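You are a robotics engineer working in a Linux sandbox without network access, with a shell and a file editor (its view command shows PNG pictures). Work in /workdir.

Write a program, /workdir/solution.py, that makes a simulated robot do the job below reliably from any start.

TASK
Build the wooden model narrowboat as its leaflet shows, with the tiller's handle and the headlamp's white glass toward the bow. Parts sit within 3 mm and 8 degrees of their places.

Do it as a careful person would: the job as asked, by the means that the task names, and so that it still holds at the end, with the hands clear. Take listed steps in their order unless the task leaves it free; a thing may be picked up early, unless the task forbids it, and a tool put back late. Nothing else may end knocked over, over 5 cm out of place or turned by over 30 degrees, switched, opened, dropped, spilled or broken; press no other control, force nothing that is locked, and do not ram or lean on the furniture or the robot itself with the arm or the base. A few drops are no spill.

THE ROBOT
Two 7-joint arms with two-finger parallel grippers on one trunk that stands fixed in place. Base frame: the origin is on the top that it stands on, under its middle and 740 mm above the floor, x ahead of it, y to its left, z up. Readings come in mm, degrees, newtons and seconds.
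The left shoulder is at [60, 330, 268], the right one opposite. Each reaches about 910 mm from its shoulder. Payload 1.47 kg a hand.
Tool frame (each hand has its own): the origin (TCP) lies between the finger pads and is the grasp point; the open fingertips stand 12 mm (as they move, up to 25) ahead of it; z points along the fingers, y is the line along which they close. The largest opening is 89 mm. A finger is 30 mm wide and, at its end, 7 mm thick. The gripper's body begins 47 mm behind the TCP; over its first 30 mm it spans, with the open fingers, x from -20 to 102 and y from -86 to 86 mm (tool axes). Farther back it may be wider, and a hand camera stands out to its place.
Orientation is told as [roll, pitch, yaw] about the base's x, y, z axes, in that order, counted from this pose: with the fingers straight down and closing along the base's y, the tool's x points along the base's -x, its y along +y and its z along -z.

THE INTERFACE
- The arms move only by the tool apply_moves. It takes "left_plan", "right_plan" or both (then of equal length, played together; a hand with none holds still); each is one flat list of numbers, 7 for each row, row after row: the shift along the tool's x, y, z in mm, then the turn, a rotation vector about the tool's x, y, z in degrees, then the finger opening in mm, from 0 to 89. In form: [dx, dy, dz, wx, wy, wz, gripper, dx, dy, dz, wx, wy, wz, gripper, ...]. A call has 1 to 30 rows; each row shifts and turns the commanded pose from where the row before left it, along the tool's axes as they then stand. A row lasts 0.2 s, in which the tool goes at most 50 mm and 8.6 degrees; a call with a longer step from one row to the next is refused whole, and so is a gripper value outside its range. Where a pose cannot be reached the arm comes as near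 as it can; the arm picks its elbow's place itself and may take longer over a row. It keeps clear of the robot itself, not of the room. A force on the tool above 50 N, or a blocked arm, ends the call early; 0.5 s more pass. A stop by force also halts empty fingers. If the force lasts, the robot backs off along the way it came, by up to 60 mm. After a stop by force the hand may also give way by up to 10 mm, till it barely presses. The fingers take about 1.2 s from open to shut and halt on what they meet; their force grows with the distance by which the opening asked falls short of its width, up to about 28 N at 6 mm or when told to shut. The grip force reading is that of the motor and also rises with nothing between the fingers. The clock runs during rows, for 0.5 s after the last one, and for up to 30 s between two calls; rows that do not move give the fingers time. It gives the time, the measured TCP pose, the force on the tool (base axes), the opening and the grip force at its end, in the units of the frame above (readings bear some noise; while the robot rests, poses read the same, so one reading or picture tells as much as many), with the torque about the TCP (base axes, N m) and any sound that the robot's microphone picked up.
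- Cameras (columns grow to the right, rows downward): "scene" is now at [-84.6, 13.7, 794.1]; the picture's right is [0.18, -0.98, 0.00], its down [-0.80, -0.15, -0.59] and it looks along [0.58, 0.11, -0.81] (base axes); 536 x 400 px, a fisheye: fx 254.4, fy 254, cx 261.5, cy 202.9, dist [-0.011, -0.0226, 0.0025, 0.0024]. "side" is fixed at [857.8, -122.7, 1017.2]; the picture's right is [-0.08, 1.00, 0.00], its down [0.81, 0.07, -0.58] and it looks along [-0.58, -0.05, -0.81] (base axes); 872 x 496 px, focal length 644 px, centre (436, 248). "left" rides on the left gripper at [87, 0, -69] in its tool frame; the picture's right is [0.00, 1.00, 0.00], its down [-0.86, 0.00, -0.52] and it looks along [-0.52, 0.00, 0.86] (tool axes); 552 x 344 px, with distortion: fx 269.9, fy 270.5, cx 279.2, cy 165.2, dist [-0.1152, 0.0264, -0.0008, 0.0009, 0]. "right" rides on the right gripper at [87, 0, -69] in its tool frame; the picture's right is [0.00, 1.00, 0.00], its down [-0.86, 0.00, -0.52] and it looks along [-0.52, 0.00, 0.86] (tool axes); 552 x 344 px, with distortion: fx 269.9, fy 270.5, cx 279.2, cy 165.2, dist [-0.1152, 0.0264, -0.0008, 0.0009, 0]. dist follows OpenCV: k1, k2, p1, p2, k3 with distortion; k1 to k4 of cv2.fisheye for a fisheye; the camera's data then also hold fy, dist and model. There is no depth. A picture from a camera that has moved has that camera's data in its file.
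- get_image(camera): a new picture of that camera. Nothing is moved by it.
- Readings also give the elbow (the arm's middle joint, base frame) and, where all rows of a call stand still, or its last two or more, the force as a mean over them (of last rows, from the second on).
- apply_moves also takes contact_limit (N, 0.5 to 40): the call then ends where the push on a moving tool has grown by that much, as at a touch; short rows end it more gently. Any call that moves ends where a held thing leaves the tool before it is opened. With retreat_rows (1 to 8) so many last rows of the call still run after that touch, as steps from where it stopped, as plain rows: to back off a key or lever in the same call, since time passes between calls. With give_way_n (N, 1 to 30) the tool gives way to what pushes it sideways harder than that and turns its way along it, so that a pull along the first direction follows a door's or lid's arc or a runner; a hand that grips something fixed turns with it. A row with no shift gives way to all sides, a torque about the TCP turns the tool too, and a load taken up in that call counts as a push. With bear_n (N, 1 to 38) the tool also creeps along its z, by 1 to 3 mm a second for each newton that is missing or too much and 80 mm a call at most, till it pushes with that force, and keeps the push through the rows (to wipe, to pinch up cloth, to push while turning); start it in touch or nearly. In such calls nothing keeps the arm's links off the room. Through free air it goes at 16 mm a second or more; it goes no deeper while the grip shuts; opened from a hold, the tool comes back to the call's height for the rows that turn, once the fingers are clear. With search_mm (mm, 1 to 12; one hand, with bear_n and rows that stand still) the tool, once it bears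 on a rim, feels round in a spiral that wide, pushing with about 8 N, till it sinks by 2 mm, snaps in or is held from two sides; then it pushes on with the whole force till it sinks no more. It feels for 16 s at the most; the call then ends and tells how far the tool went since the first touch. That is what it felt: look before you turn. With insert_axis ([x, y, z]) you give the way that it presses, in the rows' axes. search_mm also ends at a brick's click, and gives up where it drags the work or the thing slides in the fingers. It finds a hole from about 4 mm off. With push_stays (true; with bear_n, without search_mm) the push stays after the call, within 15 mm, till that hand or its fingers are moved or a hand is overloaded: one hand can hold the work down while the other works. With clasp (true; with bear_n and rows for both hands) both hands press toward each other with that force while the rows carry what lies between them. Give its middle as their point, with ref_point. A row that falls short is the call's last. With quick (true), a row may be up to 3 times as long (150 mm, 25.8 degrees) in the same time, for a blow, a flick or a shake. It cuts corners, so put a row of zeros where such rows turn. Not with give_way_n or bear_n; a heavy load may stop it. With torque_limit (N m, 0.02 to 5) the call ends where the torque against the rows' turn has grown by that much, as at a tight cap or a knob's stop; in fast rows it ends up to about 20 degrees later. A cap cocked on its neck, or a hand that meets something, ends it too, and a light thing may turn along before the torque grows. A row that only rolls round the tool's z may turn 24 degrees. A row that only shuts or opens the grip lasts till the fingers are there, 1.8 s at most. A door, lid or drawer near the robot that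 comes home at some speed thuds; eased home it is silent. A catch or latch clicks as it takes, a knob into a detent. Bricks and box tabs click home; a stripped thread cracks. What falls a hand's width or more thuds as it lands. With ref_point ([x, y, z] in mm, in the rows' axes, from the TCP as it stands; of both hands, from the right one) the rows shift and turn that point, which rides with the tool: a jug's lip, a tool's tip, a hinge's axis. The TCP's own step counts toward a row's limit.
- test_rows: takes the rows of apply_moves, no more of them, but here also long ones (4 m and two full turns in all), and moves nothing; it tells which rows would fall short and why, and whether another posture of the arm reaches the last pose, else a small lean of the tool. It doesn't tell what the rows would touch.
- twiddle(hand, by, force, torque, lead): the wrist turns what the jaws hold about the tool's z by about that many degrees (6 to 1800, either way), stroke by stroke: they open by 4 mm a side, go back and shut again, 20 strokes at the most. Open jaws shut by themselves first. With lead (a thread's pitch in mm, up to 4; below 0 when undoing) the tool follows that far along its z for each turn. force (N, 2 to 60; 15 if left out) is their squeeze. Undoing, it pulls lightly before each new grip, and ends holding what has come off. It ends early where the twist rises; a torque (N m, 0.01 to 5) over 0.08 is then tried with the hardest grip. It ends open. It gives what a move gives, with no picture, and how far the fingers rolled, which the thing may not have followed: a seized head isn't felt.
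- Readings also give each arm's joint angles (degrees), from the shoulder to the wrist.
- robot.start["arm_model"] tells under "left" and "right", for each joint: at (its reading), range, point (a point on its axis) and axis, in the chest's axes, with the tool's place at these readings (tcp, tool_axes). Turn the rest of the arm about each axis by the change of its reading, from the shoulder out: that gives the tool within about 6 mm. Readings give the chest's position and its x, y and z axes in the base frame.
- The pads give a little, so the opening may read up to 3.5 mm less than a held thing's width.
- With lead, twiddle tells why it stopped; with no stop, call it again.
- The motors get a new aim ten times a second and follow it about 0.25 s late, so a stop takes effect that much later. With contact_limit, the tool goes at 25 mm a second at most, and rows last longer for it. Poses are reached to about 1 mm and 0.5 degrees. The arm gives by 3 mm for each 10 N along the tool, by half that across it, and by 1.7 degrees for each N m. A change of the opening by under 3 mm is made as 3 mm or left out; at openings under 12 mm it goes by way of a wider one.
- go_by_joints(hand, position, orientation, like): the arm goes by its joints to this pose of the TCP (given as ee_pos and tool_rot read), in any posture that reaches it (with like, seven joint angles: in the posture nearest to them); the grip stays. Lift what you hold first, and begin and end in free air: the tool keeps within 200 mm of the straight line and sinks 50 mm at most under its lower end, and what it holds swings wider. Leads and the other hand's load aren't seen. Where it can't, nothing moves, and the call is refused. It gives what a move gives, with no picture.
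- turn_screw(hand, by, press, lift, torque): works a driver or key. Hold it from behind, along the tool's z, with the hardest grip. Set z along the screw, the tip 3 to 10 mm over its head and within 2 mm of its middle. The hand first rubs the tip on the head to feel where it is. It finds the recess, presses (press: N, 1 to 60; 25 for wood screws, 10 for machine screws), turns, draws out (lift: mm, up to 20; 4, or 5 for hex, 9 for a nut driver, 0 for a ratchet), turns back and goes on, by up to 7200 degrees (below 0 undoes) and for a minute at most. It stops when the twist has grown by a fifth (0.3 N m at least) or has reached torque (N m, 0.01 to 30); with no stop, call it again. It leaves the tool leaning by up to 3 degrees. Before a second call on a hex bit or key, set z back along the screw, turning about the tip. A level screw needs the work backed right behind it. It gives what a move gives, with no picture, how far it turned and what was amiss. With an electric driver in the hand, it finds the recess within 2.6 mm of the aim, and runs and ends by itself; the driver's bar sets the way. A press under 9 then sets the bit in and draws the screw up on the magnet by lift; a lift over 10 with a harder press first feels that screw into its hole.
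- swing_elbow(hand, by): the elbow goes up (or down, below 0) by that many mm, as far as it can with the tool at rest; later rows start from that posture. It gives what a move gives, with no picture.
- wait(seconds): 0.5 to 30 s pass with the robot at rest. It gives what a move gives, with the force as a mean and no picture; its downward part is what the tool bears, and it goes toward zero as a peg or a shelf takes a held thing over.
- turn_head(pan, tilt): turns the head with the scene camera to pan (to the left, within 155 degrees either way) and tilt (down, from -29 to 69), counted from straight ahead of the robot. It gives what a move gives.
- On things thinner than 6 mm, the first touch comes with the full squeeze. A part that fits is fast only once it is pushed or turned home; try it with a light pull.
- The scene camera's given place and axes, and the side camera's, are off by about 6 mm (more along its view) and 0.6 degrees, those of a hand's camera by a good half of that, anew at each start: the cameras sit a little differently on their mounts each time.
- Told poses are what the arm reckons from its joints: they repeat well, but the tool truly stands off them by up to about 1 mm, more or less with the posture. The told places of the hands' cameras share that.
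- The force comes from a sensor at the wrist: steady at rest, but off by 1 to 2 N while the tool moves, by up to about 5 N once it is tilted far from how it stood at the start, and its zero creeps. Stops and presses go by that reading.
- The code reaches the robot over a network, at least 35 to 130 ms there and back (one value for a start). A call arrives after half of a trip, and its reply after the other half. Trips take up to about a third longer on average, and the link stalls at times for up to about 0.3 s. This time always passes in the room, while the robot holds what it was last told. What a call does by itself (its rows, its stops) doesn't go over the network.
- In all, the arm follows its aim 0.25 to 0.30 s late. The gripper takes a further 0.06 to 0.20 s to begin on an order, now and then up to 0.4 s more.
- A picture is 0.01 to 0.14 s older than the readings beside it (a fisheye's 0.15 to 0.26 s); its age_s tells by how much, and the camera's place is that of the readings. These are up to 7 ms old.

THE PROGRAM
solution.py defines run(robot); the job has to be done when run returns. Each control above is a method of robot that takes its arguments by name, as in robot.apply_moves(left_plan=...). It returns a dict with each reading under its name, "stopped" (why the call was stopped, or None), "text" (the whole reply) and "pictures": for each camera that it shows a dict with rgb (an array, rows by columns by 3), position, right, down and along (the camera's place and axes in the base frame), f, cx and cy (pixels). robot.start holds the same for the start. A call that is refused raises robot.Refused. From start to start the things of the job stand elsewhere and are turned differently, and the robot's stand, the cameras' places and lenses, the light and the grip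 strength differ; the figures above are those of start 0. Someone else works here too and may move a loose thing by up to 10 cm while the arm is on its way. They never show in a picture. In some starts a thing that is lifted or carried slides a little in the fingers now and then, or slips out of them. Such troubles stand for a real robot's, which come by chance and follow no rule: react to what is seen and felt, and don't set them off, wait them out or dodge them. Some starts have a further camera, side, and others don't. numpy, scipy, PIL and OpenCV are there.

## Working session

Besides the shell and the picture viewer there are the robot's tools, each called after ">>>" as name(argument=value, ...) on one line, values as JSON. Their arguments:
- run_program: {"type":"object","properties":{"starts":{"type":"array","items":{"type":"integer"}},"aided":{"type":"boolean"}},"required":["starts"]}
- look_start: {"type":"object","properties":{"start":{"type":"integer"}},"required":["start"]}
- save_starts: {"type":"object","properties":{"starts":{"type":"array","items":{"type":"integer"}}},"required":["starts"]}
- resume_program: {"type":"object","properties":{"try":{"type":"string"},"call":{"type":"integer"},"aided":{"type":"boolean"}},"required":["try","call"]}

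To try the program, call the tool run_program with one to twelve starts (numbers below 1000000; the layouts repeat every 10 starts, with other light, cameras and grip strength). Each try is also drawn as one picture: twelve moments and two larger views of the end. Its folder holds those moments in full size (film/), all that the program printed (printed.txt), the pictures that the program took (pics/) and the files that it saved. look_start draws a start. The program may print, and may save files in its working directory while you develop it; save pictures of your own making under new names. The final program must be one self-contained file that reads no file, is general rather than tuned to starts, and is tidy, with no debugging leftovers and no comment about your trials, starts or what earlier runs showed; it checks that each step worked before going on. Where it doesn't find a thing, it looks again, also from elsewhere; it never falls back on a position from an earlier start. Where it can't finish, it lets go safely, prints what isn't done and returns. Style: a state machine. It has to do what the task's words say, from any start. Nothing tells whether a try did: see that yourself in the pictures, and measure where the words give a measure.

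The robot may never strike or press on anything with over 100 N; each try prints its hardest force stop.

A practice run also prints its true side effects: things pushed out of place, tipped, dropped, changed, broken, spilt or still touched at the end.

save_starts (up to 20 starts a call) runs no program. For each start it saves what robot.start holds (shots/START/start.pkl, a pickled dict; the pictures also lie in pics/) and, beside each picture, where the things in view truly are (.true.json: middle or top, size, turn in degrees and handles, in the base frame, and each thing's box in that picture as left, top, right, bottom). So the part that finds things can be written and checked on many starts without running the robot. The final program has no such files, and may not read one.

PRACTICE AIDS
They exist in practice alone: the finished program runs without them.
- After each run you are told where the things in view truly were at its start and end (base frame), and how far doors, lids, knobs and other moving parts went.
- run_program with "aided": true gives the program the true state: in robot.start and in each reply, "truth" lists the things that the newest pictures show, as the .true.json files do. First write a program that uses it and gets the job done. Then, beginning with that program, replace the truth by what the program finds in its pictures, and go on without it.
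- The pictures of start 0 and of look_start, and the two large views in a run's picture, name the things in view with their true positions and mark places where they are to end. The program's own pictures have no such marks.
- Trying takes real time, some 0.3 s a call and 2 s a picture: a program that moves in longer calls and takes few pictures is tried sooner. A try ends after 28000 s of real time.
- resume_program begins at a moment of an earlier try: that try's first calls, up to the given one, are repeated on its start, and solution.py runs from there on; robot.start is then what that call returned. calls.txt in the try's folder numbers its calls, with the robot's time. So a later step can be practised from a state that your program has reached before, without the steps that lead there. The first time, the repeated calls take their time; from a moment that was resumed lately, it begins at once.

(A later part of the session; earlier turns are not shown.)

```bash
cd /workdir && cat src/d_body.py src/e_motion.py
```

```text
# ---------------------------------------------------------------- the robot's body

HANDS = ("left", "right")
WIDEST = 89.0
PAD_HALF_WIDTH, PAD_LENGTH = 15.0, 38.0
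CAMERA_PLACE, CAMERA_AXIS = np.array([87.0, 0, -69]), unit([-0.52, 0, 0.855])


def tip_reach(opening):
    """How far the fingertips stand ahead of the TCP: they swing on 55 mm links."""
    return np.sqrt(55.0 ** 2 - (opening / 2 - 9.0) ** 2) - 30.0


def slab(xs, ys, z):
    return [(xs[0], ys[0], z), (xs[1], ys[0], z), (xs[1], ys[1], z), (xs[0], ys[1], z)]


@functools.cache
def finger_solids(opening):
    gap, tip, flare, solids = opening / 2, tip_reach(opening), min(52, 57 - 0.17 * opening), []
    for side in (-1, 1):
        def out(a, b):
            return side * (gap + a), side * (gap + b)

        solids += [box((-15, 15), out(0, 7), (tip - 42, tip), BLACK),
                   box((-9, 9), out(0, 13.5), (tip - 42, tip - 10), BLACK),
                   Solid(slab((-16, 16), out(0, 17), tip - 39), slab((-16, 16), out(-8, 26), tip - 72), BLACK),
                   Solid(slab((-8, 8), out(5, 20), tip - 46), slab((-8, 8), out(5, flare), tip - 66), BLACK),
                   box((-8, 8), out(5, flare), (tip - 92, tip - 66), BLACK)]
    return solids


PALM_SOLIDS = [Solid(slab((-21, 21), (-51, 51), -47), slab((-36, 36), (-49, 49), -150), WHITE),
               box((70, 106), (-15, 15), (-100, -60), BLACK), box((38, 85), (-7, 7), (-128, -88), BLACK),
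               box((-55, -28), (-17, 17), (-115, -79), BLACK)]


def surface_points(solids, step):
    """Points on the faces of four-cornered solids, about `step` apart."""
    points = []
    for solid in solids:
        low, high = solid.low, solid.high
        spans = np.linalg.norm([low[1] - low[0], low[3] - low[0], high[0] - low[0]], axis=1)
        shares = np.stack(np.meshgrid(*[np.linspace(0, 1, int(s / step) + 2) for s in spans]), -1).reshape(-1, 3)
        u, v, w = np.hsplit(shares[((shares == 0) | (shares == 1)).any(1)], 3)
        a, b = (ring[0] + u * (ring[1] - ring[0]) + v * (ring[3] - ring[0]) for ring in (low, high))
        points.append(a + w * (b - a))
    return np.vstack(points)


@functools.cache
def hand_points(opening, step=5.0):
    """Points on the fingers' blades and on the rest of the hand, in the tool frame."""
    solids = finger_solids(opening)
    blades = [s for i, s in enumerate(solids) if i % 5 < 2]
    links = [s for i, s in enumerate(solids) if i % 5 >= 2]
    return surface_points(blades, step), surface_points(links + PALM_SOLIDS, 2.6 * step)


def hand_outline(opening, load=()):
    """A few points that stand for the hand and what it carries, in the tool frame."""
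    return np.vstack([*hand_points(round(opening), 14.0), np.reshape(load, (-1, 3))])


def trunk_solids():
    """The arms' columns with their plugs, and the post that carries the head."""
    post = Solid(slab((-18, 18), (-18, 18), 100), slab((-145, -105), (-18, 18), 760), BLACK)
    solids = rod(50, 0, 80, GREY) + [box((-125, 72), (-32, 32), (78, 108), BLACK), post,
                                     box((-170, -40), (-60, 60), (720, 900), BLACK)]
    for y in (-330, 330):
        column = rod(64, 0, 14, WHITE) + rod(47, 14, 270, WHITE) + [box((-110, 0), (-30, 30), (0, 55), WHITE)]
        solids += moved(column, frame((60, y, 0)))
    return solids


TRUNK = trunk_solids()


class Chain:
    """Kinematics of one arm, and balls that fill its links."""

    UPPER_ARM, FOREARM, WRIST = slice(0, 7), slice(7, 18), slice(18, None)
    RADII = np.array([50.0] * 10 + [42] * 6 + [36] * 2 + [44] * 2 + [42] * 4)
    EASY_RANGES = np.array([(-175, 175), (-75, 105), (-110, 110), (0, 180), (-140, 140), (-50, 175), (-175, 175)])

    def __init__(self, start, hand):
        model, chest = start["arm_model"][hand], np.array(start["chest position"])
        self.zero, self.limits = np.array(model["at"]), np.clip(Chain.EASY_RANGES, *np.hsplit(np.array(model["range"]), 2))
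        self.points, self.axes = np.array(model["point"]) + chest, unit(model["axis"])
        self.tool = frame(np.array(model["tcp"]) + chest, np.array(model["tool_axes"]).T)
        self.cross = np.array([np.cross(np.eye(3), axis) for axis in self.axes])
        self.mirror = 1 if hand == "right" else -1
        self.seeds = np.random.default_rng(0).uniform(
            [-120, -60, -40, 50, -120, -40, -175], [120, 50, 40, 170, 120, 120, 175], (24, 7))

    def forward(self, joints):
        """Tool poses, and each joint's point and axis, for rows of joint angles."""
        angles = np.radians(np.atleast_2d(joints) - self.zero)[:, :, None, None]
        turns = np.eye(3) + np.sin(angles) * self.cross + (1 - np.cos(angles)) * (self.cross @ self.cross)
        count = len(angles)
        rotation, shift = np.tile(np.eye(3), (count, 1, 1)), np.zeros((count, 3))
        points, axes = np.empty((2, count, 7, 3))
        for j in range(7):
            points[:, j], axes[:, j] = rotation @ self.points[j] + shift, rotation @ self.axes[j]
            rotation = rotation @ turns[:, j]
            shift = points[:, j] - rotation @ self.points[j]
        tools = np.tile(np.eye(4), (count, 1, 1))
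        tools[:, :3, :3], tools[:, :3, 3] = rotation @ self.tool[:3, :3], rotation @ self.tool[:3, 3] + shift
        return tools, points, axes

    def solve(self, goal, seeds, elbow=None, rounds=30):
        """Postures at `goal` from each seed, and which of them are good; `elbow` draws joint 3."""
        joints = np.array(np.atleast_2d(seeds), float)
        for left in range(rounds, 0, -1):
            tools, points, axes = self.forward(joints)
            turns = Rotation.from_matrix(goal[..., :3, :3] @ tools[:, :3, :3].transpose(0, 2, 1))
            miss = np.c_[(goal[..., :3, 3] - tools[:, :3, 3]) / 200, turns.as_rotvec()]
            rates = np.concatenate([np.cross(axes, tools[:, None, :3, 3] - points) / 200, axes], 2)
            back = rates @ np.linalg.inv(rates.transpose(0, 2, 1) @ rates + 1e-3 * np.eye(6))
            pull = np.zeros_like(joints)
            if elbow is not None and left > 6:
                pull[:, 2] = np.radians(elbow - joints[:, 2]) * 0.6
            step = pull + (back @ (miss - (pull[:, None] @ rates)[:, 0])[..., None])[..., 0]
            joints += np.degrees(step * np.minimum(1, 0.6 / (abs(step).max(1, keepdims=True) + 1e-9)))
            if elbow is not None:
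                joints[:, ::2] = (joints[:, ::2] + 180) % 360 - 180
                joints[:, 3] = np.clip(joints[:, 3], 25, 190)
        return joints, (np.linalg.norm(miss, axis=1) < 4e-3) & (self.slack(joints) > 2.5)

    def slack(self, joints):
        return np.minimum(joints - self.limits[:, 0], self.limits[:, 1] - joints).min(-1)

    def awkwardness(self, joints):
        near_end = np.clip(18 - np.minimum(joints - self.limits[:, 0], self.limits[:, 1] - joints), 0, None)
        return (0.5 * abs(joints[..., 2]) + 0.15 * abs(joints[..., 4]) + 4 * near_end.sum(-1)
                + 1.5 * np.clip(15 - joints[..., 5], 0, 60) + 2 * np.clip(45 - joints[..., 3], 0, None))

    def balls(self, joints):
        """Tool poses and the centres of the balls, for rows of joint angles."""
        tools, p, a = self.forward(joints)
        shoulder, upper, elbow, wrist = p[:, 1], p[:, 2], p[:, 3], p[:, 4]
        along = unit(np.sign(((wrist - elbow) * a[:, 4]).sum(1))[:, None] * a[:, 4])
        back = [tools[:, :3, 3] - d * tools[:, :3, 2] for d in (160, 200, 240, 262)]
        a = a * self.mirror
        centres = [shoulder + (upper - shoulder) * t for t in (0, 0.25, 0.5, 0.75, 1)]
        centres += [shoulder + a[:, 1] * 72, shoulder + a[:, 1] * 65 + (upper - shoulder) * 0.3]
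        centres += [elbow + a[:, 3] * d for d in (-60, 0, 55)] + [wrist - along * 305 - a[:, 3] * 55]
        centres += [wrist - along * d for d in (290, 240, 190, 140, 50)]
        centres += [wrist - along * d - a[:, 5] * e for d, e in ((110, 45), (55, 72))]
        centres += [wrist - a[:, 5] * d for d in (0, 72)] + back
        return tools, np.stack(centres, 1)


# ---------------------------------------------------------------- motion

FAR = 60.0  # clearances beyond this are not told apart
CRUISE = 62.0  # the height that clears a loose part wherever it lies
CARRYING_PACE = 10.0  # per row; a part that slips out at that speed does not roll far
LONGEST_LEG = np.array([50, 50, 60, 60, 90, 70, 200])  # for each joint, in one move by the joints
GIVE = np.array([0.15, 0.15, 0.3])  # how far a newton pushes the tool along its axes
PARK_JOINTS = np.array([-168.0, 12, 0, 40, 0, 128, 0])  # leans an idle arm back, away from the table


class Trouble(Exception):
    """A step did not work out."""


def clearance(solids, points, limit=FAR, table=0.0):
    """Each point's distance from the table and the solids, up to `limit`."""
    spots = points.reshape(-1, 3)
    least = np.minimum(spots[:, 2] - table, limit)
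    low, high = spots.min(0) - limit, spots.max(0) + limit
    for solid in solids:
        if (solid.most > low).all() and (solid.least < high).all():
            near = np.flatnonzero(((spots > solid.least - limit) & (spots < solid.most + limit)).all(1))
            from_ball = np.linalg.norm(spots[near] - solid.centre, axis=1) - solid.radius
            least[near] = np.minimum(least[near], np.maximum(solid.clearance(spots[near]), from_ball))
    return least.reshape(points.shape[:-1])


def ball_gaps(a, radii_a, b, radii_b):
    """For each row, the least gap between balls a and balls b."""
    squares = (a * a).sum(-1)[:, :, None] + (b * b).sum(-1)[:, None] - 2 * a @ b.transpose(0, 2, 1)
    return (np.sqrt(np.maximum(squares, 0)) - np.reshape(radii_a, (-1, 1)) - radii_b).min((1, 2))


def tool_pose(position, roll_pitch_yaw):
    return frame(position, Rotation.from_euler("xyz", roll_pitch_yaw, degrees=True).as_matrix() @ FINGERS_DOWN)


def between(a, b, share):
    return frame(a[:3, 3] + share * (b[:3, 3] - a[:3, 3]),
                 (a @ turn(share * rotvec_of(inverse(a) @ b)))[:3, :3])


class Arm:
    """One arm: its readings, its straight moves, and its planned moves through the room."""

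    def __init__(self, robot, hand, readings):
        self.robot, self.hand, self.readings = robot, hand, readings
        self.chain = Chain(robot.start, hand)
        self.mate = None
        self.side = 1 if hand == "left" else -1
        self.park_pose = self.chain.forward(PARK_JOINTS)[0][0]
        self.column = np.array([(*self.chain.points[0, :2], height) for height in range(10, 211, 50)])
        self.taken_as_parked = False
        self.aim = self.pose
        self.grip = WIDEST
        self.load = ()
        self.random = np.random.default_rng(1)

    def reading(self, name):
        return np.array(self.readings[f"{self.hand}_{name}"], float)

    @property
    def pose(self):
        return tool_pose(self.reading("ee_pos"), self.reading("tool_rot"))

    @property
    def joints(self):
        return self.reading("joint angles")

    @property
    def opening(self):
        return float(self.reading("opening"))

    @property
    def force(self):
        return self.reading("contact_force")

    @property
    def outline(self):
        return hand_outline(self.opening, self.load)

    def bulk(self):
        """Balls that fill the arm and its hand as they stand."""
        tools, centres = self.chain.balls(PARK_JOINTS if self.taken_as_parked else self.joints)
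        hand = carry(tools[0], [(0, 45, -65), (0, -45, -65), (0, 35, -10), (0, -35, -10), (0, 0, -115), (85, 0, -80)])
        return np.vstack([centres[0], hand, self.column]), np.r_[Chain.RADII, 45, 45, 36, 36, 55, 30, [50] * 5]

    # -- what is possible

    def link_room(self, joints, solids, outline):
        """For rows of joint angles, the links' room from the things, and the arm's room from the robot."""
        tools, balls = self.chain.balls(joints)
        hand = outline @ tools[:, :3, :3].transpose(0, 2, 1) + tools[:, None, :3, 3]
        radii, upper, fore, wrist = Chain.RADII, Chain.UPPER_ARM, Chain.FOREARM, Chain.WRIST
        outer = slice(fore.start, None)
        mate, mate_radii = self.mate.bulk()
        gaps = [(clearance(solids + TRUNK, balls[:, outer], FAR + 50) - radii[outer]).min(1),
                clearance(TRUNK, hand, table=-np.inf).min(1),
                ball_gaps(balls, radii, mate[None], mate_radii) - 26,
                ball_gaps(hand, 0, mate[None], mate_radii) - 22,
                ball_gaps(balls[:, wrist], radii[wrist], balls[:, upper], radii[upper]) - 23,
                ball_gaps(hand, 0, balls[:, :wrist.start], radii[:wrist.start]) - 22,
                ball_gaps(balls[:, wrist], radii[wrist], self.column[None], 50) - 18,
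                ball_gaps(hand, 0, self.column[None], 50) - 24]
        return np.min(gaps, axis=0)

    def margins(self, joints, solids, outline):
        """For rows of joint angles: the links' room, the room round the hand and its load, and their height."""
        tools = self.chain.forward(joints)[0]
        points = outline @ tools[:, :3, :3].transpose(0, 2, 1) + tools[:, None, :3, 3]
        return np.c_[self.link_room(joints, solids, outline), clearance(solids, points).min(1), points[..., 2].min(1)]

    def strains(self, tools):
        """A quick guess of how awkward each of some tool poses is."""
        x, y = (tools[:, :2, 3] - self.column[0, :2]).T
        seeds = np.tile([0.0, 0, 0, 110, 0, 70, 0], (len(tools), 1))
        seeds[:, 0] = self.chain.mirror * np.degrees(np.arctan2(y, x))
        joints, good = self.chain.solve(tools, seeds, np.zeros(len(tools)), 18)
        room = self.link_room(joints, [], hand_outline(40))
        return self.chain.awkwardness(joints) + 100 * ~good + 2 * np.clip(15 - room, 0, 60)

    def postures(self, poses, solids, opening=None):
        """Good postures at the first of some poses from which the others are reached too, best first."""
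        near, outline = self.joints, self.outline if opening is None else hand_outline(opening)
        seeds = np.vstack([near, self.chain.seeds])
        for elbows in (np.zeros(len(seeds)), np.resize([50.0, -50.0, 25.0, -25.0], len(seeds))):
            first, good = self.chain.solve(poses[0], seeds, elbows)
            first = first[good]
            first = first[np.unique(np.round(first / 6), axis=0, return_index=True)[1]]
            joints, cost = first, 0.05 * abs(first - near).sum(1)
            for pose in poses:
                if not len(first):
                    break
                joints, good = self.chain.solve(pose, joints, rounds=6)
                room = self.link_room(joints, solids, outline)
                good &= room > 5
                cost = cost + (self.chain.awkwardness(joints) + 4 * np.clip(22 - room, 0, None)) / len(poses)
                first, joints, cost = first[good], joints[good], cost[good]
            if len(first):
                return sorted(zip(cost, first), key=lambda pair: pair[0])
        return []

    def can_slide(self, goal, solids):
        """Whether the straight way to a pose is within reach and clear."""
        poses = np.array([between(self.pose, goal, share) for share in (0.33, 0.66, 1)])
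        joints, good = self.chain.solve(poses, np.tile(self.joints, (3, 1)), rounds=8)
        need = np.minimum((4, 12, 12), self.margins(self.joints, solids, self.outline) - 1)
        return good.all() and (self.margins(joints, solids, self.outline) > need).all()

    # -- moves

    def _call(self, control, **arguments):
        reply = control(**arguments)
        self.readings.update(reply)
        return reply["stopped"]

    def rows_to(self, goal, pace):
        shift, rotvec = goal[:3, 3] - self.aim[:3, 3], rotvec_of(inverse(self.aim) @ goal)
        count = int(min(30, max(np.linalg.norm(shift) / pace, np.linalg.norm(rotvec) / 6) + 1))
        return [[*(between(self.aim, goal, k / count)[:3, :3].T @ shift / count), *(rotvec / count), self.grip]
                for k in range(count)]

    def play(self, rows, **options):
        plan = [float(number) for row in rows for number in row]
        return self._call(self.robot.apply_moves, **{f"{self.hand}_plan": plan}, **options)

    def slide(self, goal, pace=25.0, **options):
        """Goes straight to a pose. Returns why it stopped short, or None."""
        stopped = self.play(self.rows_to(goal, pace), **options)
        miss, twist = gap_between(goal, self.pose)
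        self.aim = self.pose if stopped or miss > 2 or twist > 2 else goal
        return stopped or ("fell short" if miss > 7 or twist > 4 else None)

    def settle(self, goal):
        """Works off most of what is left between the measured pose and `goal`."""
        miss, twist = gap_between(goal, self.pose, (0, 0, 25))
        if miss > 0.5 or twist > 0.4:
            self.aim = between(goal, self.pose, 0.7)
            self.slide(goal)

    def relax(self, free):
        """Takes back a push that is left over; `free` is what the force reads with no push."""
        axes, push = self.pose[:3, :3], self.force - free
        self.aim = frame(-axes @ (push @ axes * GIVE)) @ self.pose
        if np.linalg.norm(push) > 3:
            self.slide(self.pose)

    def rest(self, seconds=0.5):
        self._call(self.robot.wait, seconds=seconds)

        self.grip = float(np.clip(opening, 0, WIDEST))
        self.play([[0, 0, 0, 0, 0, 0, self.grip]])

    def _leg(self, goal, posture):
        angles = Rotation.from_matrix(goal[:3, :3] @ FINGERS_DOWN).as_euler("xyz", degrees=True)
        stopped = self._call(self.robot.go_by_joints, hand=self.hand, position=goal[:3, 3].tolist(),
                             orientation=angles.tolist(), like=posture.tolist())
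        self.aim = self.pose if stopped else goal
        if stopped:
            raise Trouble(f"the {self.hand} arm was stopped on its way: {stopped}")

    def _hurry(self, route, wariness):
        for end in route:
            count = int((abs(end - self.joints) / LONGEST_LEG).max() * (1 + wariness / 12)) + 1
            for step in np.linspace(self.joints, end, count + 1)[1:]:
                self._leg(self.chain.forward(step)[0][0], step)

    def _glide(self, steps):
        """Goes through close-set postures, a row for each. Rows leave the elbow free, so it is set right at times."""
        for some in np.array_split(steps, len(steps) // 8 + 1):
            poses = self.chain.forward(some)[0]
            moves = [inverse(a) @ b for a, b in zip([self.aim, *poses], poses)]
            stopped = self.play([[*move[:3, 3], *rotvec_of(move), self.grip] for move in moves])
            self.aim = self.pose if stopped else poses[-1]
            if stopped:
                raise Trouble(f"the {self.hand} arm was stopped on its way: {stopped}")
            if abs(self.joints - some[-1]).max() > 6 or gap_between(self.aim, self.pose)[0] > 3:
                self._leg(poses[-1], some[-1])

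    def travel(self, goal, posture, solids):
        """Goes to `goal`, in about that posture; with a load, slowly and low. Returns whether there was a way."""
        posture = self.chain.solve(goal, posture, rounds=8)[0][0]
        for wariness in (0, 12):
            router = Router(self, self.joints, posture, solids, self.outline, wariness)
            route = router.route()
            if route is None:
                LOG("no route", self.hand, self.joints, posture, self.margins(np.array([self.joints, posture]), solids, self.outline))
                return False
            with contextlib.suppress(self.robot.Refused):
                if len(self.load):
                    self._glide(router.draped(route)[1:])
                else:
                    self._hurry(route, wariness)
                return gap_between(goal, self.pose)[0] < 5
        return False

    def go(self, goal, solids):
        """Goes to a pose in the free, in any good posture."""
        return any(self.travel(goal, posture, solids) for _, posture in self.postures([goal], solids)[:3])


class Router:
    """Finds postures that lead an arm clear of everything to a goal, by growing a tree of ways from each end."""

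    SWEEP = np.array([1, 1, 0.7, 0.8, 0.5, 0.5, 0.3])  # how much each joint moves the hand
    SPREAD = np.array([25, 20, 15, 20, 30, 20, 40])

    def __init__(self, arm, start, goal, solids, outline, wariness=0):
        self.arm, self.ends = arm, np.array([start, goal])
        self.margins = functools.partial(arm.margins, solids=solids, outline=outline)
        self.at_ends = self.margins(self.ends)
        self.wanted = np.array([14.0 + wariness, 22, CRUISE])

    def advance(self, a, b):
        """The free postures on the straight way from a toward b, and whether they reach it."""
        steps = np.linspace(a, b, int((abs(b - a) * self.SWEEP).sum() / 3) + 2)
        away = abs(steps[:, None] - self.ends).max(2, keepdims=True)
        need = np.minimum((self.at_ends - 1.5 + away * (0.25, 0.4, 0.8)).min(1), self.wanted)
        for first in range(0, len(steps), 12):
            blocked = (self.margins(steps[first:first + 12]) < need[first:first + 12]).any(1)
            if blocked.any():
                return steps[:first + blocked.argmax()], False
        return steps, True

    def free(self, a, b):
        return self.advance(a, b)[1]

    def grow(self, tree, target):
        """Extends a tree toward a posture. Returns the new way, or None, and whether it gets there."""
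        way = min(tree, key=lambda way: (abs(way[-1] - target) * self.SWEEP).sum())
        steps, reached = self.advance(way[-1], target)
        if not reached and len(steps) < 4:
            return None, False
        tree.append(way + [steps[-1 if reached else -2]])
        return tree[-1], reached

    def shortened(self, way):
        kept, at = [], 0
        while at < len(way) - 1:
            at = next(k for k in range(len(way) - 1, at, -1) if k == at + 1 or self.free(way[at], way[k]))
            kept.append(way[at])
        return kept

    def spaced(self, way):
        """Postures along a way, one for each row of a slow move."""
        fine = np.vstack([np.linspace(a, b, int(abs(b - a).max()) + 2) for a, b in zip(way, way[1:])])
        tools = self.arm.chain.forward(fine)[0]
        turns = Rotation.from_matrix(tools[:, :3, :3])
        rows = np.max([np.linalg.norm(np.diff(tools[:, :3, 3], axis=0), axis=1) / CARRYING_PACE,
                       np.degrees((turns[:-1].inv() * turns[1:]).magnitude()) / 6,
                       abs(np.diff(fine, axis=0)).max(1) / 6], axis=0)
        marks = np.r_[0, np.cumsum(rows)]
        even = np.linspace(0, marks[-1], int(marks[-1]) + 2)
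        return np.transpose([np.interp(even, marks, column) for column in fine.T])

    def draped(self, route):
        """The route in close-set postures, each let down as far as is safe."""
        chain, steps = self.arm.chain, self.spaced([self.ends[0], *route])
        tools, lowered, count = chain.forward(steps)[0], steps.copy(), np.arange(len(steps))
        depths, sinking = np.zeros(len(steps)), count[1:-1]
        while len(sinking):
            depths[sinking] += 10
            lowered[sinking], good = chain.solve(raised(tools[sinking], -depths[sinking]), lowered[sinking], rounds=4)
            good &= (self.margins(lowered[sinking]) > self.wanted).all(1)
            depths[sinking[~good]] -= 10
            sinking = sinking[good]
        depths = (depths + CARRYING_PACE * abs(count[:, None] - count)).min(1)
        return self.spaced(chain.solve(raised(tools, -depths), steps, rounds=10)[0])

    def route(self, attempts=1500):
        """The postures to pass through, the goal last; or None."""
        chain, random, (start, goal) = self.arm.chain, self.arm.random, self.ends
        if self.free(start, goal):
            return [goal]
        trees, tools = ([[start]], [[goal]]), chain.forward(self.ends)[0]
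        for height in (40, 80, 130, 200):
            for tree, posture, good in zip(trees, *chain.solve(raised(tools, height), self.ends, rounds=10)):
                if good and self.free(tree[-1][-1], posture):
                    tree.append(tree[-1] + [posture])
            if self.free(trees[0][-1][-1], trees[1][-1][-1]):
                return self.shortened(trees[0][-1] + trees[1][-1][::-1])
        for attempt in range(attempts):
            side = attempt % 2
            via = start + (goal - start) * random.random() + random.normal(0, self.SPREAD * min(1 + attempt / 80, 3))
            via = np.clip(via, chain.limits[:, 0] + 8, chain.limits[:, 1] - 8)
            if chain.forward(via)[0][0, 2, 3] < tools[:, 2, 3].max() + 120 + 2 * attempt:
                way = self.grow(trees[side], via)[0]
                rest, joined = self.grow(trees[1 - side], way[-1]) if way else (None, False)
                if joined:
                    return self.shortened((way + rest[-2::-1])[::1 - 2 * side])
        return None


def camera_pose(target, distance, bearing, elevation):
    """The tool pose from which its camera looks down at `target`, seen just clear of the fingers."""
    tool = turn(Z * bearing) @ tool_pose((0, 0, 0), (0, elevation - 53.0, 0))
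    sight = carry(turn(Z * bearing) @ turn(Y * elevation), X)
    return frame(target - distance * sight - carry(tool, CAMERA_PLACE)) @ tool
```

```bash
cd /workdir && cat src/f_bench.py
```

```text
# ---------------------------------------------------------------- the bench

WALLS = [box((-900, -520), (-1400, 1400), (0, 1500), GREY)] + [  # nothing is known about the room beyond these
    box((-900, 1400), (side * 930, side * 1400), (0, 1500), GREY) for side in (-1, 1)]
# Places to look at from high up, on a hand's own side: x, y, the bearings to try, and the elevation.
SURVEYS = (((410, 130, (0, -30), 70), (430, 400, (0, 30, -30), 73),
            (120, 480, (180, 150, -150, 120, -120), 65), (130, 130, (180, 150, -150), 70)),
           ((470, 250, (40, 70, 10), 65), (500, 0, (-20, 0), 60), (300, 560, (90, 60, 120), 70),
            (40, 460, (-150, 180, -120), 60), (60, 170, (150, 180, 120), 55), (270, 0, (-90, -60, -120), 80)))
# Views of the hull that tell how a camera sits: place along the hull, distance, bearing, elevation.
CALIBRATION = ((-130, 190, 0, 80), (-130, 170, -90, 50), (130, 190, 0, 45), (130, 170, 90, 60), (0, 260, 180, 65),
               (130, 210, 50, 75), (-130, 210, -50, 68), (0, 240, 90, 72), (0, 240, -90, 72))


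class Bench:
    """The arms, what is known to be on the table, and the looking that keeps this knowledge fresh."""

    def __init__(self, robot):
        self.robot, readings = robot, dict(robot.start)
        self.arms = [Arm(robot, hand, readings) for hand in HANDS]
        self.cameras = {arm: Camera(robot.start["pictures"][arm.hand], arm.pose) for arm in self.arms}
        for arm, mate in zip(self.arms, self.arms[::-1]):
            arm.mate = mate
        self.active = self.arms[0]
        self.fixtures = {}
        self.loose, self.built, self.holders = [], [], []
        self.seated = set()  # the steps that are done
        self.span = -330, 330  # how far to each side the table is known to reach
        self.calibrated = set()

    # -- what is where

    @property
    def hull(self):
        return self.fixtures[HULL]

    def things(self, without=None):
        return [thing for thing in [*self.fixtures.values(), *self.built, *self.loose] if thing is not without]

    def missing(self):
        known = [thing.kind for thing in self.things()]
        return [kind for kind in PARTS if known.count(kind) < kind.count]

    def seat(self, step):
        _, x, z = STEPS[step]
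        return self.hull.pose @ frame((x, 0, z))

    def in_seat(self, step, pose, leniency=1.0):
        apart, askew = difference(STEPS[step][0], pose, self.seat(step))
        return apart < 2.8 * leniency and askew < 8 * leniency

    def place_boat(self, pose):
        self.fixtures[HULL] = Thing(HULL, pose)
        self.built = [Thing(STEPS[step][0], self.seat(step)) for step in sorted(self.seated)]

    def background(self):
        """Solids that stand for the leaflet and for the other people's things behind it."""
        if LEAFLET not in self.fixtures:
            return [box((385, 900), (-420, 420), (0, 275), GREY), box((600, 1200), (-450, 450), (0, 600), GREY)]
        foot, wide = self.fixtures[LEAFLET].pose, (-214, 214)
        return moved([Solid(slab((-4, 200), wide, 0), slab((148, 200), wide, 268), GREY),
                      box((200, 700), (-330, 330), (0, 600), GREY), box((145, 700), (-900, 900), (0, 50), GREY)], foot)

    def obstacles(self, without=None):
        """Coarse solids for planning the arms' ways."""
        solids = [thing.bounds for thing in self.things(without) if thing.kind is not LEAFLET]
        return solids + self.holders + self.background() + WALLS

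    def surroundings(self, without=None):
        """Fine solids for planning where the fingers go."""
        return solids_of(self.things(without)) + self.holders + self.background() + TRUNK

    # -- taking turns

    @contextlib.contextmanager
    def planning(self):
        """Within this, each arm plans as if its mate were out of the way."""
        for arm in self.arms:
            arm.taken_as_parked = True
        try:
            yield
        finally:
            for arm in self.arms:
                arm.taken_as_parked = False

    def park(self, arm):
        if gap_between(arm.pose, arm.park_pose)[0] > 10:
            solids = self.obstacles()
            if not (arm.travel(arm.park_pose, PARK_JOINTS, solids) or arm.go(arm.park_pose, solids)):
                raise Trouble(f"the {arm.hand} arm found no way to its resting place")

    def use(self, arm):
        self.park(arm.mate)
        self.active = arm

    # -- looking

    def snap(self, arm):
        arm.rest()
        picture = self.robot.get_image(camera=arm.hand)["pictures"][arm.hand]
        return View(picture, self.cameras[arm], arm.opening)

    def standpoints(self, arm, target, distance, bearings, elevation):
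        """The ways in which an arm can look at a place: cost, bearing, pose and posture of each."""
        solids, found = self.obstacles(), []
        screens = TRUNK + (self.background() if LEAFLET in self.fixtures else [])
        with self.planning():
            for bearing in bearings:
                pose = camera_pose(np.array(target, float), distance, bearing, elevation)
                eye = carry(pose, CAMERA_PLACE)
                if cast(screens, eye, unit(target - eye)[None])[0][0] < distance - 25:
                    continue
                postures = arm.postures([pose], solids, WIDEST)
                if postures and (arm.margins(postures[0][1], solids, hand_outline(WIDEST)) > (6, 16, CRUISE + 6)).all():
                    found.append((postures[0][0], bearing, pose, postures[0][1]))
        return sorted(found, key=lambda standpoint: standpoint[0])

    def view_from(self, arm, pose, posture):
        """The view from a standpoint with the fingers wide open, or None if there is no way to it."""
        self.use(arm)
        if not arm.travel(pose, posture, self.obstacles()):
            return None
        if arm.grip < WIDEST:
            arm.set_grip(WIDEST)
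        return self.snap(arm)

    def look(self, arm, target, distance, bearings, elevation):
        """A list with one view of a place from the best of some bearings, or an empty one."""
        for _, _, pose, posture in self.standpoints(arm, target, distance, bearings, elevation):
            if view := self.view_from(arm, pose, posture):
                return [view]
        return []

    def circle(self, target, distance, count, first=0):
        """Yields views of a place from well different sides, with the arm that gets round it best."""
        def spread(standpoint, taken):
            apart = min((abs((standpoint[1] - other[1] + 180) % 360 - 180) for other in taken), default=110)
            return min(apart, 110) - 0.4 * standpoint[0]

        tours = []
        for arm in self.arms:
            standpoints = []
            for farther, elevation in (0, 56), (0, 72), (40, 45), (40, 60), (85, 42), (40, 85), (85, 60), (85, 85):
                if len({bearing for cost, bearing, _, _ in standpoints if cost < 90}) < 2 * count:
                    found = self.standpoints(arm, target, distance + farther, range(first, first + 360, 30), elevation)
                    standpoints += [(cost + farther / 2, *rest) for cost, *rest in found]
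            taken, worth = [], 25.0 * (arm is self.active)
            while standpoints and len(taken) < count + 2:
                best = max(range(len(standpoints)), key=lambda k: spread(standpoints[k], taken))
                worth += max(spread(standpoints[best], taken), 5) * (len(taken) < count)
                taken.append(standpoints.pop(best))
            tours.append((worth * bool(taken), arm, sorted(taken[:count], key=lambda s: s[3][6]) + taken[count:]))
        for _, arm, tour in sorted(tours, key=lambda tour: -tour[0]):
            left = count
            for _, _, pose, posture in tour:
                if left and (view := self.view_from(arm, pose, posture)):
                    left -= 1
                    yield view
            if left < count:
                return

    def survey(self, arm, number):
        """Views of an arm's side of the table; each number of survey looks from other places."""
        views = []
        for x, y, bearings, elevation in SURVEYS[number % 2]:
            x, y, veer = np.array([x, y, 0]) + arm.random.uniform(-50, 50, 3) * (number > 1)
            views += self.look(arm, np.array([x, arm.side * y, 0]), 430, arm.side * np.add(bearings, veer), elevation)
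        return views

    def find_fixtures(self, kinds, views):
        for kind in kinds:
            thing = self.fixtures.get(kind) or find_fixture(kind, views, self.things())
            if thing:
                self.fixtures[kind] = thing

    def track_boat(self, views, level, screens=(), reaches=(7, 4.5, 3, 2, 1.5, 1.5)):
        """Fits the boat to some views, by what carries the seats on that level. False if they show it gone."""
        steps = [step for step in self.seated if not STEPS[step][0].small and (
            level < ROOF_TOP or STEPS[step][0] is ROOF)]
        guide = Shape(seated_solids(steps) + hull_solids() * (level < ROOF_TOP), 3, 10)
        screens = [*screens, *solids_of(thing for thing in self.built if thing.kind.small)]
        pose = self.hull.pose
        fit = refine(guide, flat(*pose[:2, 3], yaw_of(pose)), views,
                     stiffness((2, 2, 0.7), (0.2, 0.2, 0.6)), screens, reaches, start=pose)
        LOG("boat", fit.support, fit.points, fit.pose)
        SHOW("boat", views[-1], [(guide, fit.pose)], screens)
        if fit.support > 0.45:
            self.place_boat(fit.pose)
        return fit.support > 0.45 or fit.points < 25

    def find_boat(self, views):
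        """Finds the boat anew, with what is built on it."""
        boat = Kind("boat", Shape(HULL.shape.solids + seated_solids(self.seated), 4, 3000), ())
        thing = find_fixture(boat, views, [thing for thing in self.fixtures.values() if thing.kind is not HULL])
        if thing:
            self.place_boat(thing.pose)
        return bool(thing)

    def calibrate(self, arm):
        """Finds how a hand's camera sits on its mount, from several views of the hull."""
        views = []
        for x, distance, bearing, elevation in CALIBRATION:
            if len(views) < 5:
                bearings = arm.side * bearing + np.array([0, 25, -25])
                views += self.look(arm, carry(self.hull.pose, (x, 0, DECK)), distance, bearings, elevation)
        if len(views) < 3:
            raise Trouble(f"the {arm.hand} camera got too few views of the hull")
        level = flat(*self.hull.pose[:2, 3], yaw_of(self.hull.pose))
        fit = refine(HULL.shape, level, views, stiffness((8, 8, 0.3), (0.1, 0.1, 2)),
                     reaches=(14, 11, 9, 7, 5, 3, 2, 1.5, 1.5), calibrate=True)
        LOG("calibration", len(views), fit.support)
        if fit.support < 0.5:
            self.cameras[arm].offset = np.eye(4)
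            del self.fixtures[HULL]
            raise Trouble(f"the {arm.hand} camera's views of the hull do not agree")
        self.place_boat(fit.pose)
        self.calibrated.add(arm)

    def examine(self, thing, views, level=None):
        """The pose of a thing near where it is believed, or None. With a level, the boat is fitted there as well."""
        shape, screens = thing.kind.shape, solids_of(self.things(thing))
        if not views:
            return None
        if level is not None:
            self.track_boat(views, level, thing.solids)
        belief = stiffness(1.5, 3) + depth_belief(views[0], thing.centre, 0.3) * (len(views) == 1)
        guesses = [thing.pose] + [thing.pose @ spin for spin in thing.kind.lookalikes if len(views) > 2]
        poses = [refine(shape, guess, views, belief, screens, (6, 4, 2.5, 1.5, 1.5)).pose for guess in guesses]
        merit, pose = max(((merit_of(shape, pose, views, screens) - 0.05 * (pose is not poses[0]), pose)
                           for pose in poses), key=lambda pair: pair[0])
        LOG("examine", thing.kind, len(views), merit, difference(thing.kind, pose, thing.pose))
        SHOW("examine", views[-1], [(shape, pose)], screens)
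        return pose if merit > 0.4 else None

    def astray(self):
        """Looks along the boat. Returns the steps whose fitting is not seen in its seat, each with that fitting."""
        doubtful = [step for step in sorted(self.seated) if STEPS[step][0].small]
        for x, distance, first in ((-105, 230, 0), (90, 230, 0), (-105, 190, 15), (90, 190, 15)):
            near = [step for step in doubtful if (STEPS[step][1] < 0) == (x < 0)]
            views = list(self.circle(carry(self.hull.pose, (x, 0, ROOF_LEVEL)), distance, 3, first)) if near else []
            if views and self.track_boat(views, DECK):
                for step, thing in zip(sorted(self.seated), self.built):
                    pose = self.examine(thing, seeing(views, thing.kind, thing.pose)) if step in near else None
                    if pose is not None and self.in_seat(step, pose, 1.25):
                        doubtful.remove(step)
        return [(step, thing) for step, thing in zip(sorted(self.seated), self.built) if step in doubtful]

    def note(self, thing):
        """Takes a part as lying loose; where the roof is first seen, its rest is under it."""
        self.loose = [other for other in self.loose if not thing.overlaps(other)] + [thing]
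        self.span = min(self.span[0], thing.centre[1]), max(self.span[1], thing.centre[1])
        if thing.kind is ROOF and not self.holders:
            self.holders = moved(roof_rest_solids(), flat(*thing.centre[:2], yaw_of(thing.pose)))

    def confirm(self, views, spot):
        """Corrects or drops the records of the large parts near a place: a falling part may have hit them."""
        for thing in list(self.loose):
            if not thing.kind.small and np.linalg.norm(thing.centre - spot) < thing.kind.shape.radius + 100:
                pose = self.examine(thing, seeing(views, thing.kind, thing.pose))
                self.loose.remove(thing)
                self.loose += [] if pose is None else [Thing(thing.kind, pose)]

    def inspect(self, spot, likely):
        """Looks closely at a place and notes the missing part that lies there, if one does."""
        kinds, views = [kind for kind in self.missing() if kind.small] if likely.small else [likely], []
        for view in self.circle(spot, 175 if likely.small else 170 + likely.shape.radius / 2, 3):
            views.append(view)
            remainder = Remainder(view, self.things())
            if len(views) == 1 and likely.small and all(remainder.denies(kind, spot) for kind in kinds):
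                return
        thing = identify(kinds, views, self.things(), spot) if views else None
        LOG("inspect", spot, likely, len(views), thing)
        if thing:
            self.note(thing)

    def take_stock(self, views, visits=14):
        """Notes the missing parts that some views from afar show, going close to each small or doubtful one."""
        self.find_fixtures(FIXTURES, views)
        guesses, visited = [], []
        for thing in discover([kind for kind in self.missing() if not kind.small], views, self.things()):
            if thing.merit > CERTAIN:
                self.note(thing)
            else:
                guesses.append((2 + thing.merit, thing.centre, thing.kind))
        while len(visited) < visits and self.missing():
            remainders, here = [Remainder(view, self.things()) for view in views], self.active.pose[:3, 3]
            spots = guesses + [(fit - (kind in (CHIMNEY, ROOF)) - (spot[0] > 570), spot, kind)
                               for kind in self.missing() for fit, _, _, spot in sightings(kind, remainders)]
            spots = [(fit - np.linalg.norm(spot - here) / 1500, spot, kind) for fit, spot, kind in spots
                     if kind in self.missing() and all(
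                         np.linalg.norm(spot - other) > max(25, kind.shape.radius / 2) for other, sought in visited
                         if sought is kind or (sought.small and kind.small))]
            if not spots:
                break
            visited.append(max(spots, key=lambda spot: spot[0])[1:])
            self.inspect(*visited[-1])
```

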